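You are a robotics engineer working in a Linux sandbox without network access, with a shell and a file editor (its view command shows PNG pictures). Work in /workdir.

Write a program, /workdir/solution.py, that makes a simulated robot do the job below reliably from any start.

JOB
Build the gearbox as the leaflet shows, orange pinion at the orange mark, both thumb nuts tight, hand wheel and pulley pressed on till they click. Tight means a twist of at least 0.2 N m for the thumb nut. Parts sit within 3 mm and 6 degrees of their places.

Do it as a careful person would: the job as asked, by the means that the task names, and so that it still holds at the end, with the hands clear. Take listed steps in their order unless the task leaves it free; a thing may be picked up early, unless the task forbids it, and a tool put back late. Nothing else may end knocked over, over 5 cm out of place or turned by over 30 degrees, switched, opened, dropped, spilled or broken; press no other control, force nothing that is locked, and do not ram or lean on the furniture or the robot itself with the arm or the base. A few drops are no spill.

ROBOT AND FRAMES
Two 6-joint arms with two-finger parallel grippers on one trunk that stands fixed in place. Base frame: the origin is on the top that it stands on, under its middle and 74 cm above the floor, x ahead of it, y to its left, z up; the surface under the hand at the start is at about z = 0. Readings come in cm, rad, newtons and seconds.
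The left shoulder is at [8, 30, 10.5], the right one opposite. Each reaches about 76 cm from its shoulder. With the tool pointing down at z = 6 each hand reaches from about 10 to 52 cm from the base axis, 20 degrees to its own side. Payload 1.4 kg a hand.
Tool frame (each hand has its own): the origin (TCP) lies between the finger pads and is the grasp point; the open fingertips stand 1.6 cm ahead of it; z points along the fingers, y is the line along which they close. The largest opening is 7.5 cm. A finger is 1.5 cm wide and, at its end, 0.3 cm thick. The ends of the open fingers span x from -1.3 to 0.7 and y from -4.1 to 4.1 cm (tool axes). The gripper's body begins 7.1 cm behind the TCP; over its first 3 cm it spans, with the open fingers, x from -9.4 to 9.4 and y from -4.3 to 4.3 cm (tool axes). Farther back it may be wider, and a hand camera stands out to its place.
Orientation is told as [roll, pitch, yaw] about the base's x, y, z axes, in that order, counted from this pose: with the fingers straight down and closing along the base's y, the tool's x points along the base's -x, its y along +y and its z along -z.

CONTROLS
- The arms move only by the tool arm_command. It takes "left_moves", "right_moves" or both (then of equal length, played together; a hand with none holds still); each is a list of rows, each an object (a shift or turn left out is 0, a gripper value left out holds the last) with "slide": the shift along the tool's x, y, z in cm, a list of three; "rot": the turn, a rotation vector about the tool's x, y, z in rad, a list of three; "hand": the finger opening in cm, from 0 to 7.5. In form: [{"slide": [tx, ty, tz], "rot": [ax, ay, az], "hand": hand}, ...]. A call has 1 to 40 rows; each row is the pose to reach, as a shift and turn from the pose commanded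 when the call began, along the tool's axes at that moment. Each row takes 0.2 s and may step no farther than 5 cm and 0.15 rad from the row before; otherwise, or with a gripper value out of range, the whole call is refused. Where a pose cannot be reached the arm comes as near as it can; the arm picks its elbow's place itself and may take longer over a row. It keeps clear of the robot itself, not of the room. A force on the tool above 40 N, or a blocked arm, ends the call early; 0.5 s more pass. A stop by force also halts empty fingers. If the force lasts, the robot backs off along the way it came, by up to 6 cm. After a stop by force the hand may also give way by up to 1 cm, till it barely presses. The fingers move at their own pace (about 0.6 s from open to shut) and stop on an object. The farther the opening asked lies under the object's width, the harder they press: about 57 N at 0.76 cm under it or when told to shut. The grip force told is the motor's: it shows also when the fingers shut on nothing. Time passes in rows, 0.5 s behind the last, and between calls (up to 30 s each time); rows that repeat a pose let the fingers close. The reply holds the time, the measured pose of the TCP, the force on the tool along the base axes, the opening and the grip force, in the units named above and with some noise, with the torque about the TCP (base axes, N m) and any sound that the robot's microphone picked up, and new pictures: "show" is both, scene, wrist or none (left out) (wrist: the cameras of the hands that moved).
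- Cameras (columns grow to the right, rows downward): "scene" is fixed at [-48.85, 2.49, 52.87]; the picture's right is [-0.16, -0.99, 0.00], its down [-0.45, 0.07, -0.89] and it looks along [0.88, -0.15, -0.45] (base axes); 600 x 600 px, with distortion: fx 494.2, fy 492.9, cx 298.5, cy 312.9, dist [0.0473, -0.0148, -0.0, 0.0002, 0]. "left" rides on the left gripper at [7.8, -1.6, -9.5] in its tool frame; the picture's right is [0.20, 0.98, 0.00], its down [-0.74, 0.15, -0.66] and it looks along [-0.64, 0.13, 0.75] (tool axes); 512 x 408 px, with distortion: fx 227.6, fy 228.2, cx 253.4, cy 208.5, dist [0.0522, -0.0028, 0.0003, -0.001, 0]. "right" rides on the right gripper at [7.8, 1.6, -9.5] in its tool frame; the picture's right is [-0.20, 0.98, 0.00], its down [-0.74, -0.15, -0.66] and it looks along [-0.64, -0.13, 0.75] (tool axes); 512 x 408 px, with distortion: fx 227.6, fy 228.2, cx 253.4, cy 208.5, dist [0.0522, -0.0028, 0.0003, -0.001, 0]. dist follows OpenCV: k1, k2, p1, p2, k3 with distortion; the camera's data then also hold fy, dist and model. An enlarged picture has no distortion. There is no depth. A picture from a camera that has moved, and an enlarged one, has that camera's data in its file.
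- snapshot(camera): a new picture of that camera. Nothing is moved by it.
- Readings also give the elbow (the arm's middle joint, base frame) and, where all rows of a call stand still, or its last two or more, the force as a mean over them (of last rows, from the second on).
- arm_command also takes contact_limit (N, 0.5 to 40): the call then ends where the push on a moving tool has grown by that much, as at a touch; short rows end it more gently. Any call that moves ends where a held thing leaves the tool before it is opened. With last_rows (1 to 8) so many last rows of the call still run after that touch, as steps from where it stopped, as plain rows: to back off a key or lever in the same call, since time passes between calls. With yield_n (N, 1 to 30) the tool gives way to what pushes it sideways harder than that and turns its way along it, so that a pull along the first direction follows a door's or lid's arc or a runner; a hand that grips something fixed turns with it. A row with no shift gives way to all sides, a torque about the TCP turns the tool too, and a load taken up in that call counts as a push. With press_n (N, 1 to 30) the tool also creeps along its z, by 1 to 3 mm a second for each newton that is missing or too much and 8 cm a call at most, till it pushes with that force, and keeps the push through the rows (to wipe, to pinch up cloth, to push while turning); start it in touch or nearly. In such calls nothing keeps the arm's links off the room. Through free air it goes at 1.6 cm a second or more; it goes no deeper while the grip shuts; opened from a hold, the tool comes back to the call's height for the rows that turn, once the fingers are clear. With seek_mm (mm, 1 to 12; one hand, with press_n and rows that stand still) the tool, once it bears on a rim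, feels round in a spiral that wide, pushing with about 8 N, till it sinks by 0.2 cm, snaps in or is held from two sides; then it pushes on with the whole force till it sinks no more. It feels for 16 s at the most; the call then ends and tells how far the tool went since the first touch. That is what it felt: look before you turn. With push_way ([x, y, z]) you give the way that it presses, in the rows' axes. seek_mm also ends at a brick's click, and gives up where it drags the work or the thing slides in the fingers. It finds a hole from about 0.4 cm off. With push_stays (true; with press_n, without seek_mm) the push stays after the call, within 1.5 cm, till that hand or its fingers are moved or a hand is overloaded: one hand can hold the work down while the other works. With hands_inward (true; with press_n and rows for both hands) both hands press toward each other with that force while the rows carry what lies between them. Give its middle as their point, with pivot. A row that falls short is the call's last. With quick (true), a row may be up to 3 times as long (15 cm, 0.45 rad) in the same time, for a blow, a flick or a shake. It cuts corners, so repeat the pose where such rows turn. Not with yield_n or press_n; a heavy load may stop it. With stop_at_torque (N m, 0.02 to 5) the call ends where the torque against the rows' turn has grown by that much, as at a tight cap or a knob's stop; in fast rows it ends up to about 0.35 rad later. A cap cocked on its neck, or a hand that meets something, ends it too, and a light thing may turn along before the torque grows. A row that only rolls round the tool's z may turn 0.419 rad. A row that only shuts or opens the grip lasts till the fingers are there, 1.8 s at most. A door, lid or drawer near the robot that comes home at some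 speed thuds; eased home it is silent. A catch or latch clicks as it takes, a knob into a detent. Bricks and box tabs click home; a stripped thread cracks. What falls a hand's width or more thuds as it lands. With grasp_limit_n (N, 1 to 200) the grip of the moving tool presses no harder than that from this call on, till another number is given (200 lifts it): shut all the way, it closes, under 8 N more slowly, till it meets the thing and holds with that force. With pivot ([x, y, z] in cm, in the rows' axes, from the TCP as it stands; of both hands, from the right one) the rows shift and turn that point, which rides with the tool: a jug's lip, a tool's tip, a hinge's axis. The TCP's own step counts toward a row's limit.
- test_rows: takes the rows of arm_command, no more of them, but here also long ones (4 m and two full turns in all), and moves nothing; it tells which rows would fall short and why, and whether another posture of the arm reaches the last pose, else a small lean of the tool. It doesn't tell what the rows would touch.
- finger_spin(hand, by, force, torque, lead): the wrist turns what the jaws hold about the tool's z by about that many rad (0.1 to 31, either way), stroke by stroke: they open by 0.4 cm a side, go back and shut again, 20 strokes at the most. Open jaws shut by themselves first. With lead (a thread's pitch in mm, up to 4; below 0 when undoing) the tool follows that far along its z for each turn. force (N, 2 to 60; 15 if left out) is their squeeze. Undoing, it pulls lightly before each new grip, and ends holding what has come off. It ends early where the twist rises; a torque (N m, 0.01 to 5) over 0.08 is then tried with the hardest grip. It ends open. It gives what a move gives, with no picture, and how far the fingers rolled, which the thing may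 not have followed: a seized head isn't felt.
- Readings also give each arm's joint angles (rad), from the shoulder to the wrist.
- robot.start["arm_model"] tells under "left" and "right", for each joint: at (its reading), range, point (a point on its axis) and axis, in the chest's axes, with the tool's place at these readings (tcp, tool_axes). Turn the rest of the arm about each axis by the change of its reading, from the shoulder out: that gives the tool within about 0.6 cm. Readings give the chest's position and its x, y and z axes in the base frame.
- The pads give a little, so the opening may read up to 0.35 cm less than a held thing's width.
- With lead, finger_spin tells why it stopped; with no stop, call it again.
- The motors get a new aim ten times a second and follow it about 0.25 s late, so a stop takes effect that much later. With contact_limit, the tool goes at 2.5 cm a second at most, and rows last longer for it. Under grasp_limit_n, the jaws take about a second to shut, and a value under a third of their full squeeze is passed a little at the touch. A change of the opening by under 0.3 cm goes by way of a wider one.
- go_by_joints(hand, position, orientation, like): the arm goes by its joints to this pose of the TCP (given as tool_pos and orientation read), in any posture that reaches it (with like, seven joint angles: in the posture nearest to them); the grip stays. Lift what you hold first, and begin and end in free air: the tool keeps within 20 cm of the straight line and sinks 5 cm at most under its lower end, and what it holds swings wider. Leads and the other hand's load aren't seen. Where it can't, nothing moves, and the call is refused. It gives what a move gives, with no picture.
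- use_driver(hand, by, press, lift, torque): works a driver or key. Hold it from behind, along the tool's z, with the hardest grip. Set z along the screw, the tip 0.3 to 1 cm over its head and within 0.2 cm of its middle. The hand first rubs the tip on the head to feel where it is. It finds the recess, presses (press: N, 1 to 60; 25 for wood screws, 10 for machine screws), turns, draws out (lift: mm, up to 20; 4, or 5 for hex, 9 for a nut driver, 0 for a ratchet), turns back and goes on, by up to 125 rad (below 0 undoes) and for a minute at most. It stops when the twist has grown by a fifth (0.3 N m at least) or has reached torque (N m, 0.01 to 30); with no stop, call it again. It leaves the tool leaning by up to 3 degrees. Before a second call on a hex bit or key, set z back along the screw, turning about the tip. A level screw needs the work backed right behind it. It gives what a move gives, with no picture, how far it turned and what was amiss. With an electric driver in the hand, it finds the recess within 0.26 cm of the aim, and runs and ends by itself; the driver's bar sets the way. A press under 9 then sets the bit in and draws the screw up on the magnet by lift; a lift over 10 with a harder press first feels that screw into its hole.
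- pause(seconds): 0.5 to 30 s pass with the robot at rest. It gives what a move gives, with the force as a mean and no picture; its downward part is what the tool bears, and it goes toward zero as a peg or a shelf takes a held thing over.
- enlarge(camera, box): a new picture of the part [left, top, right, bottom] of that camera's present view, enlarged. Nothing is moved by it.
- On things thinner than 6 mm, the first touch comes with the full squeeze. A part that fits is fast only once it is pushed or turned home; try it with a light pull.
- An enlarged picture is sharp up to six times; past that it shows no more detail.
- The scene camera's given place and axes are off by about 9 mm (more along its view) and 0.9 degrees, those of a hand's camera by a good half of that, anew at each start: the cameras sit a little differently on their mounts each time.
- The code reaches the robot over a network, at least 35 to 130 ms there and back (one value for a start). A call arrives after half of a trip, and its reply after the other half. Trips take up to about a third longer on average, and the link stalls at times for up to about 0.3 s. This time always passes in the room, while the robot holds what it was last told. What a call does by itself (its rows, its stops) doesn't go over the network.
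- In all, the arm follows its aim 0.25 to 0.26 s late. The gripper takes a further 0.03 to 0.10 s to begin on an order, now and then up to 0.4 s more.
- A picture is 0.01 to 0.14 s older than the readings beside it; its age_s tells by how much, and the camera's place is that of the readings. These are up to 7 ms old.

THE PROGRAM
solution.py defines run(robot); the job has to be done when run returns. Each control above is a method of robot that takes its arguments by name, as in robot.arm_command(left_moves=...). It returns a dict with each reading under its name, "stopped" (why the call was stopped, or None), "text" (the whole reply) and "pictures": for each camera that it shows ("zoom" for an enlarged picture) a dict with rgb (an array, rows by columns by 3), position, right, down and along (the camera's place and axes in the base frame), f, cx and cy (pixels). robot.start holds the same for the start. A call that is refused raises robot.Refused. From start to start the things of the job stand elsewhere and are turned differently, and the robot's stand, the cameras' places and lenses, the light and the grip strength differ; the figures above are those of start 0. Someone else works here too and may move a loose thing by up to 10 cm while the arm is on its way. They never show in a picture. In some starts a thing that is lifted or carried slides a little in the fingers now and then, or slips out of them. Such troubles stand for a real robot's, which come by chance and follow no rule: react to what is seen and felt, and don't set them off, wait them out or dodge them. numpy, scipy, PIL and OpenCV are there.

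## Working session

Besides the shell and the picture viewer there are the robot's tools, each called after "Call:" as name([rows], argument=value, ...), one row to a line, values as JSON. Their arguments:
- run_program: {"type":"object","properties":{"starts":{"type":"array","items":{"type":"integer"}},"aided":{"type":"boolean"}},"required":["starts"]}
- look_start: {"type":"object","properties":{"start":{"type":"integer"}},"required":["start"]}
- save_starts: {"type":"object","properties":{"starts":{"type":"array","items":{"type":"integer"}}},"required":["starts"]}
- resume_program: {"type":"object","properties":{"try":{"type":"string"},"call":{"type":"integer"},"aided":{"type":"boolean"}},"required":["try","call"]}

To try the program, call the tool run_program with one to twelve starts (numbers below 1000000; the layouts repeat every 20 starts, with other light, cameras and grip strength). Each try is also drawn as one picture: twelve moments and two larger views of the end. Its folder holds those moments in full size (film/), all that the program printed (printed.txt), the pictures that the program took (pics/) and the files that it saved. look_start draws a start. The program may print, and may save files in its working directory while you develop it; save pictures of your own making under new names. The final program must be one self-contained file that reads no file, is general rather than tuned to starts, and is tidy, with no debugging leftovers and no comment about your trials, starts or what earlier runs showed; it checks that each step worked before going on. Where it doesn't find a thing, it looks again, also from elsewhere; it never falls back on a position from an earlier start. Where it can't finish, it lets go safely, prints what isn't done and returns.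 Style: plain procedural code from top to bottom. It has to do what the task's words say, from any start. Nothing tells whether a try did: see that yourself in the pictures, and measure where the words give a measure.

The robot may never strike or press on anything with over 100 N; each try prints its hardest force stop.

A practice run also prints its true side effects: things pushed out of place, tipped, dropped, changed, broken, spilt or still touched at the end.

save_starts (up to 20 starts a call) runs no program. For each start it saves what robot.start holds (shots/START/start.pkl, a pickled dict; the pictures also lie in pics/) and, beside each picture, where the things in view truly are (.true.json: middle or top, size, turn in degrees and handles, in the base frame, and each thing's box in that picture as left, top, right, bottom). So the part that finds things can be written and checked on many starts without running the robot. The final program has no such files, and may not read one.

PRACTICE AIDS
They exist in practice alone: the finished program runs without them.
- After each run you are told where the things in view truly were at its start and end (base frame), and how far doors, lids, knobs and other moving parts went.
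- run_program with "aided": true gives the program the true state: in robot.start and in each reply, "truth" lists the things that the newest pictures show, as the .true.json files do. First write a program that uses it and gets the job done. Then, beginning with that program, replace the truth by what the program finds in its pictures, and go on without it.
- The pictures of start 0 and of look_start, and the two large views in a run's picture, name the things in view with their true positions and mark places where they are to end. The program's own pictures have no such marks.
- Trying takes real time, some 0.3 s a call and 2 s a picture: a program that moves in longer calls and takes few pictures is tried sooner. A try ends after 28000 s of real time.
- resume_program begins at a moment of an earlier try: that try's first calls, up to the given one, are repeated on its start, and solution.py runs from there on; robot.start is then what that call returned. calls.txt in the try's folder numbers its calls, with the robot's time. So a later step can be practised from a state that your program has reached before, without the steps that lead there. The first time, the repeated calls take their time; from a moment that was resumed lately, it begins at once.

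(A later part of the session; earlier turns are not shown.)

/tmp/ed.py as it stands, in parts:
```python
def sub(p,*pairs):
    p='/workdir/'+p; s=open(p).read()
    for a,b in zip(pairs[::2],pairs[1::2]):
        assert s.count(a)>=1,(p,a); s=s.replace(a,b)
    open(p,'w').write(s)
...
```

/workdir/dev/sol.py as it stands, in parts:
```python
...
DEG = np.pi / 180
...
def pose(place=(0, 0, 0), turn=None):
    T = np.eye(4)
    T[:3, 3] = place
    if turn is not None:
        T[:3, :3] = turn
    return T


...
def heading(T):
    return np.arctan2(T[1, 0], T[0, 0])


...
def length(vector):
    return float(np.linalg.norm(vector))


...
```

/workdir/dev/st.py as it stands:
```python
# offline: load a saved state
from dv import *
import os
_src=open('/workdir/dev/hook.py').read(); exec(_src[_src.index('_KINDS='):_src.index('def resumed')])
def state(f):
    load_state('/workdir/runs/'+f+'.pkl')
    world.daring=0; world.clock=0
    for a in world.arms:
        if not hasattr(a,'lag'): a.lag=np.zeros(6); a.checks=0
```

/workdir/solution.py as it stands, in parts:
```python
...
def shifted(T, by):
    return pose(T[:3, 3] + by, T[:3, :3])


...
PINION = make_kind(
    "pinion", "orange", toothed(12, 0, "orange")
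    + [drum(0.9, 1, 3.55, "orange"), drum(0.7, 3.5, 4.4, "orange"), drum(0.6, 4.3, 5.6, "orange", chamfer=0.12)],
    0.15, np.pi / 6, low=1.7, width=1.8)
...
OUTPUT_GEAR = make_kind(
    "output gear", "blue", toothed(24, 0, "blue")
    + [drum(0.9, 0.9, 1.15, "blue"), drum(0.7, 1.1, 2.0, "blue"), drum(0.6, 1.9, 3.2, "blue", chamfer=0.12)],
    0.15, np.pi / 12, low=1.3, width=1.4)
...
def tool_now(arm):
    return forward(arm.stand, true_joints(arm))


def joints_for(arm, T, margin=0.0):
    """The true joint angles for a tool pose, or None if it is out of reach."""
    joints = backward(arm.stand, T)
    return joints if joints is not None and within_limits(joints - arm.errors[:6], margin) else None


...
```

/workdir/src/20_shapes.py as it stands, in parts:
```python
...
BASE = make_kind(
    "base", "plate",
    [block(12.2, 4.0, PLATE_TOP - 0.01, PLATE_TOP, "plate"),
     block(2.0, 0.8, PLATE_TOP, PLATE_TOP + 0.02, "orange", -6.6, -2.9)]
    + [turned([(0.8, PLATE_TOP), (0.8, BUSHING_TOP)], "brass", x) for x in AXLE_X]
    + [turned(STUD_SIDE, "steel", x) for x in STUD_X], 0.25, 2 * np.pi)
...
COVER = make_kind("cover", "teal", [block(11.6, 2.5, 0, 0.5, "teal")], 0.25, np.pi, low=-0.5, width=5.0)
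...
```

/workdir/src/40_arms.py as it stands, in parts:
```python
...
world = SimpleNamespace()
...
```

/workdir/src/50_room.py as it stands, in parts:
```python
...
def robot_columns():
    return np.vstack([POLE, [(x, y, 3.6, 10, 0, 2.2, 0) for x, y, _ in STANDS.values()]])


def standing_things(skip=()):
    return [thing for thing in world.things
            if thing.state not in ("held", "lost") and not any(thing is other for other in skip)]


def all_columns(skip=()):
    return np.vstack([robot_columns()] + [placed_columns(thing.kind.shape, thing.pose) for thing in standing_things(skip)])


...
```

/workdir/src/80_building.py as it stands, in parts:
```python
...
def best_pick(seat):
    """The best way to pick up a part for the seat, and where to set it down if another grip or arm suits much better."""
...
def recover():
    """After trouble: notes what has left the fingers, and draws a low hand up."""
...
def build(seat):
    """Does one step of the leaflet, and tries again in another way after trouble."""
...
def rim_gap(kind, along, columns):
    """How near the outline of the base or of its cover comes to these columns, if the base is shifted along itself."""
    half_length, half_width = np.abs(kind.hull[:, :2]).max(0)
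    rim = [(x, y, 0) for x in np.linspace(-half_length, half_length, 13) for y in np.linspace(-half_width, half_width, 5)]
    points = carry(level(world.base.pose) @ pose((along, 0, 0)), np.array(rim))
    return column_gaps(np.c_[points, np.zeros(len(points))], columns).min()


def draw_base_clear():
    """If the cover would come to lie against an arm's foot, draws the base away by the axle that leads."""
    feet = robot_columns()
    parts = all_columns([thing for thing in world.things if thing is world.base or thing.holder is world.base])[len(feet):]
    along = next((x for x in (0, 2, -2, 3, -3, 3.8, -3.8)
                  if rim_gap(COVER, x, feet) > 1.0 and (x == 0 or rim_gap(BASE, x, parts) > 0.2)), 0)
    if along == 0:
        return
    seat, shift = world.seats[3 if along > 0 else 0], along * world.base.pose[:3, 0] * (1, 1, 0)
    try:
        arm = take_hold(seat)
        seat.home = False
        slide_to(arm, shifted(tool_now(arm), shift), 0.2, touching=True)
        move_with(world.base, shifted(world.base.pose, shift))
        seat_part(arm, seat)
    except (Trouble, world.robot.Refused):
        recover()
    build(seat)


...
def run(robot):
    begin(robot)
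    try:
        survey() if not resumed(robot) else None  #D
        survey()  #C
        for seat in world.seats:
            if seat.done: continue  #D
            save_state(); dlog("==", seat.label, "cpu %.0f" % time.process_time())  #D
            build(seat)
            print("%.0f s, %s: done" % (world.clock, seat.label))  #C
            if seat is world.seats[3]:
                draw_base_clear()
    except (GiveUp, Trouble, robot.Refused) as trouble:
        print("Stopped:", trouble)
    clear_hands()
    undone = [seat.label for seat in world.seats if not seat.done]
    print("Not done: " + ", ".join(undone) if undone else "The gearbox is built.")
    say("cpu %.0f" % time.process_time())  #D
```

```bash
cd /workdir/dev; cat > t_k8.py <<'E'
from t_j2 import *
state('031_start113/state180'); world.failures=[]
feet=robot_columns(); parts=all_columns([t for t in world.things if t is world.base or t.holder is world.base])[len(feet):]
print([(x,round(float(rim_gap(COVER,x,feet)),1),round(float(rim_gap(BASE,x,parts)),1)) for x in (0,2,-2,3,-3,3.8,-3.8)],world.base.pose[:3,3],heading(world.base.pose)/DEG,[a.stand[:3,3] for a in world.arms])
print([(t.kind.name,t.pose[:2,3].round(1),round(heading(t.pose)/DEG)) for t in standing_things() if t.holder is None and length(t.pose[:2,3]-(30,-19))<20])
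E
python3 t_k8.py
```

```text
[(0, -0.0, 2.3), (2, -0.0, 4.3), (-2, 0.1, 0.5), (3, -0.0, 5.3), (-3, 1.1, -1.0), (3.8, -0.0, 6.1), (-3.8, 1.9, -1.0)] [ 19.397 -18.884  -0.011] 176.86515092637936 [array([ 5.329, 30.656, -0.093]), array([  7.221, -29.625,  -0.337])]
[('base', array([ 19.4, -18.9]), 177), ('cover rest', array([ 43. , -10.5]), 90), ('cover', array([ 43. , -10.5]), 90), ('spacer', array([ 33.4, -10.8]), 0), ('pinion', array([ 35.2, -18.8]), 0), ('double gear', array([ 31. , -32.4]), 0), ('sleeve', array([34.2, -6.5]), 0), ('thumb nut', array([ 42.8, -33.4]), 0), ('thumb nut', array([ 45.6, -26.5]), 0)]
```

```bash
cd /workdir; cat > /tmp/e6.py <<'E'
exec(open('/workdir/dev/ed.py').read())
sub('src/80_building.py','draws the base away by the axle that leads.','draws the base away by the gear that leads.',
'''    along = next((x for x in (0, 2, -2, 3, -3, 3.8, -3.8)
''','''    along = next((x for x in (0, 3.8, -3.8, 3, -3)
''','''    seat, shift = world.seats[3 if along > 0 else 0], along * world.base.pose[:3, 0] * (1, 1, 0)
''','''    seat = next(seat for seat in world.seats if seat.kind is (OUTPUT_GEAR if along > 0 else PINION))
    shift = along * world.base.pose[:3, 0] * (1, 1, 0)
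''','if seat is world.seats[3]:','if seat.kind is OUTPUT_GEAR:',
'''    except (Trouble, world.robot.Refused):
        recover()
    build(seat)
''','''    except (Trouble, GiveUp, world.robot.Refused) as trouble:
        print("%.0f s, drawing the base clear: %s" % (world.clock, trouble))
        recover()
    build(seat)
''')
E
python3 /tmp/e6.py; cd dev; cat > t_k8.py <<'E'
from t_j2 import *
G=draw_base_clear.__globals__
def reach_for(plan,m): print('   plan',plan.arm.side,plan.cost,(joints_for(plan.arm,plan.tool)/DEG).round(),plan.thing.pose[:3,3]); world.plan=plan
def shut_on(*a): pass
def slide_to(arm,T,*a,**k): print('slide',(T-tool_now(arm))[:3,3], joints_for(arm,shifted(world.plan.tool,(T-tool_now(arm))[:3,3])) is not None)
G.update(reach_for=reach_for,shut_on=shut_on,slide_to=slide_to,seat_part=lambda a,s:setattr(s,'home',True))
state('031_start113/state370'); world.failures=[]
draw_base_clear(); print(world.base.pose[:3,3])
import t_h1
t_h1.G.update(world=world)
seat=[s for s in world.seats if s.label=='sleeve 2'][0]
for world.daring in (0,1):
    plan,relay=best_pick(seat); print(plan.cost,plan.tool is not None and (plan.arm.side,np.arccos(-plan.grip[2,2])/DEG),relay is not None)
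E
python3 t_k8.py; cd ..; python3 dev/build.py; python3 - <<'E'
import ast,builtins
src=open('/workdir/solution.py').read(); t=ast.parse(src)
names=[n.id for n in ast.walk(t) if isinstance(n,ast.Name) and isinstance(n.ctx,ast.Load)]
defs=set()
for n in t.body:
    if isinstance(n,(ast.FunctionDef,ast.ClassDef)): defs.add(n.name)
    elif isinstance(n,ast.Assign):
        for x in ast.walk(n):
            if isinstance(x,ast.Name) and isinstance(x.ctx,ast.Store): defs.add(x.id)
    elif isinstance(n,(ast.Import,ast.ImportFrom)):
        for a in n.names: defs.add(a.asname or a.name)
print('unused globals',[d for d in defs if d not in names])
for f in [n for n in t.body if isinstance(n,ast.FunctionDef)]:
    st={x.id for x in ast.walk(f) if isinstance(x,ast.Name) and isinstance(x.ctx,ast.Store)}|{a.arg for g in ast.walk(f) if isinstance(g,ast.arguments) for a in g.args+g.kwonlyargs+[y for y in (g.vararg,g.kwarg) if y]}|{g.name for g in ast.walk(f) if isinstance(g,(ast.FunctionDef,ast.ExceptHandler)) and g is not f and g.name}
    ld={x.id for x in ast.walk(f) if isinstance(x,ast.Name) and isinstance(x.ctx,ast.Load)}
    u=st-ld-{'_'}; m=ld-st-defs-set(dir(builtins))
    if u or m: print(f.name,'unused',u,'undefined',m)
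E
sed -n '/^def recover/,$p' solution.py; grep -n "#C" src/*.py | cut -c1-140
```

```text
   plan right 0.22022116595079366 [ 24.  -3.  35. -31.  -0.  28.] [ 24.682 -19.274   1.783]
slide [ 3.793 -0.232  0.   ] True
[ 23.02  -19.179  -0.024]
1.7415652960729775 ('right', np.float64(6.000000000000026)) False
0.5922646828927601 ('right', np.float64(0.0)) False
2251 lines
unused globals ['run']
def recover():
    """After trouble: notes what has left the fingers, and draws a low hand up."""
    if world.attempted:
        world.failures.append(world.attempted)
    for arm in world.arms:
        relax(arm)
        thing = arm.held
        if thing and thing.holder is world.base:
            thing.state, arm.held = "built", None
        elif thing and not holding(arm):
            note_dropped(thing, level(foot_now(arm)))
            arm.held = None
        if thing and not arm.held or not arm.held and arm.gap < 3.0 and tool_now(arm)[2, 3] < 9:
            set_fingers(arm, opening(thing.kind, 0.8) if thing else arm.gap + 0.6)
        lowest = moved_balls(tool_now(arm), hand_balls(arm, arm.gap))[:, 2].min()
        if lowest < STUD_TOP + 0.8:
            try:
                lift(arm, STUD_TOP + 1 - lowest)
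            except Trouble:
                continue


def build(seat):
    """Does one step of the leaflet, and tries again in another way after trouble."""
    world.failures, world.heard, world.daring = [], "", 0
    deadline = world.clock + STEP_SECONDS
    for _ in range(12):
        world.attempted = None
        try:
            if world.base.state == "lost" and not search([world.base], 30):
                raise GiveUp("the base is nowhere to be seen")
            if seat.thing is None:
                arm = next((arm for arm in world.arms if arm.held), None) or fetch(seat)
                enter(arm, seat)
                seat.thing, arm.held.holder = arm.held, world.base
                seat_part(arm, seat)
            elif not seat.home:
                seat_part(take_hold(seat), seat)
            if seat.kind is NUT:
                screw_down(seat)
            seat.done = True
            return
        except (Trouble, world.robot.Refused) as trouble:
            print("%.0f s, %s: %s" % (world.clock, seat.label, trouble))
            recover()
        if world.clock > deadline:
            break
    raise GiveUp("no try at the " + seat.label + " has worked")


def rim_gap(kind, along, columns):
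    """How near the outline of the base or of its cover comes to these columns, if the base is shifted along itself."""
    half_length, half_width = np.abs(kind.hull[:, :2]).max(0)
    rim = [(x, y, 0) for x in np.linspace(-half_length, half_length, 13) for y in np.linspace(-half_width, half_width, 5)]
    points = carry(level(world.base.pose) @ pose((along, 0, 0)), np.array(rim))
    return column_gaps(np.c_[points, np.zeros(len(points))], columns).min()


def draw_base_clear():
    """If the cover would come to lie against an arm's foot, draws the base away by the gear that leads."""
    feet = robot_columns()
    parts = all_columns([thing for thing in world.things if thing is world.base or thing.holder is world.base])[len(feet):]
    along = next((x for x in (0, 3.8, -3.8, 3, -3)
                  if rim_gap(COVER, x, feet) > 1.0 and (x == 0 or rim_gap(BASE, x, parts) > 0.2)), 0)
    if along == 0:
        return
    seat = next(seat for seat in world.seats if seat.kind is (OUTPUT_GEAR if along > 0 else PINION))
    shift = along * world.base.pose[:3, 0] * (1, 1, 0)
    try:
        arm = take_hold(seat)
        seat.home = False
        slide_to(arm, shifted(tool_now(arm), shift), 0.2, touching=True)
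        move_with(world.base, shifted(world.base.pose, shift))
        seat_part(arm, seat)
    except (Trouble, GiveUp, world.robot.Refused) as trouble:
        print("%.0f s, drawing the base clear: %s" % (world.clock, trouble))
        recover()
    build(seat)


def clear_hands():
    """Sets down what a hand still holds, and draws both arms in."""
    for arm in world.arms:
        for _ in range(3):
            try:
                if arm.held:
                    put_down(arm, resting_places(arm.held, [arm]))
                if tool_now(arm)[2, 3] < 17:
                    swing = max((arm.home[0], arm.q[0]), key=lambda swing: room_at(
                        arm, tucked(arm, swing, 5), hand_balls(arm, arm.gap), all_columns())[0])
                    travel(arm, tucked(arm, swing, 5))
                break
            except (Trouble, world.robot.Refused):
                recover()


def make_thing(kind, T=None, holder=None):
    """A thing is lost, loose, held, built or fixed. Its holder is the base or the rack that it stands in."""
    return SimpleNamespace(kind=kind, pose=np.eye(4) if T is None else T, state="lost", holder=holder, seen=False)


def begin(robot):
    world.robot, world.dice, world.seats = robot, np.random.default_rng(1), leaflet_steps()
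    world.arms = [make_arm(side, robot.start) for side in STANDS]
    world.base, world.rack, world.rest, world.cover = (make_thing(kind) for kind in (BASE, RACK, REST, COVER))
    world.things = ([world.base, world.rack, world.rest, world.cover]
                    + [make_thing(AXLE, pose((x, 0, 0.4)), world.rack) for x in RACK_X]
                    + [make_thing(seat.kind) for seat in world.seats if seat.kind in ROUND_PARTS])
    world.boards, world.mistakes, world.failures = [], [], []
    world.attempted, world.heard, world.daring, world.clock = None, "", 0, robot.start["time"]


def run(robot):
    begin(robot)
    try:
        survey()
        for seat in world.seats:
            build(seat)
            print("%.0f s, %s: done" % (world.clock, seat.label))
            if seat.kind is OUTPUT_GEAR:
                draw_base_clear()
    except (GiveUp, Trouble, robot.Refused) as trouble:
        print("Stopped:", trouble)
    clear_hands()
    undone = [seat.label for seat in world.seats if not seat.done]
    print("Not done: " + ", ".join(undone) if undone else "The gearbox is built.")
src/80_building.py:407:            print("%.0f s, %s: %s" % (world.clock, seat.label, trouble))  #C
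src/80_building.py:481:        survey()  #C
src/80_building.py:486:            print("%.0f s, %s: done" % (world.clock, seat.label))  #C
```

```bash
cd /workdir; wc -l solution.py; python3 -c "import ast;ast.parse(open('solution.py').read());print('ok')"; grep -n "open(\|dlog\|pickle" solution.py | head; cp solution.py /tmp/solution_033.py; rm -rf /tmp/src_033; cp -r src /tmp/src_033
```

```text
2251 solution.py
ok
```

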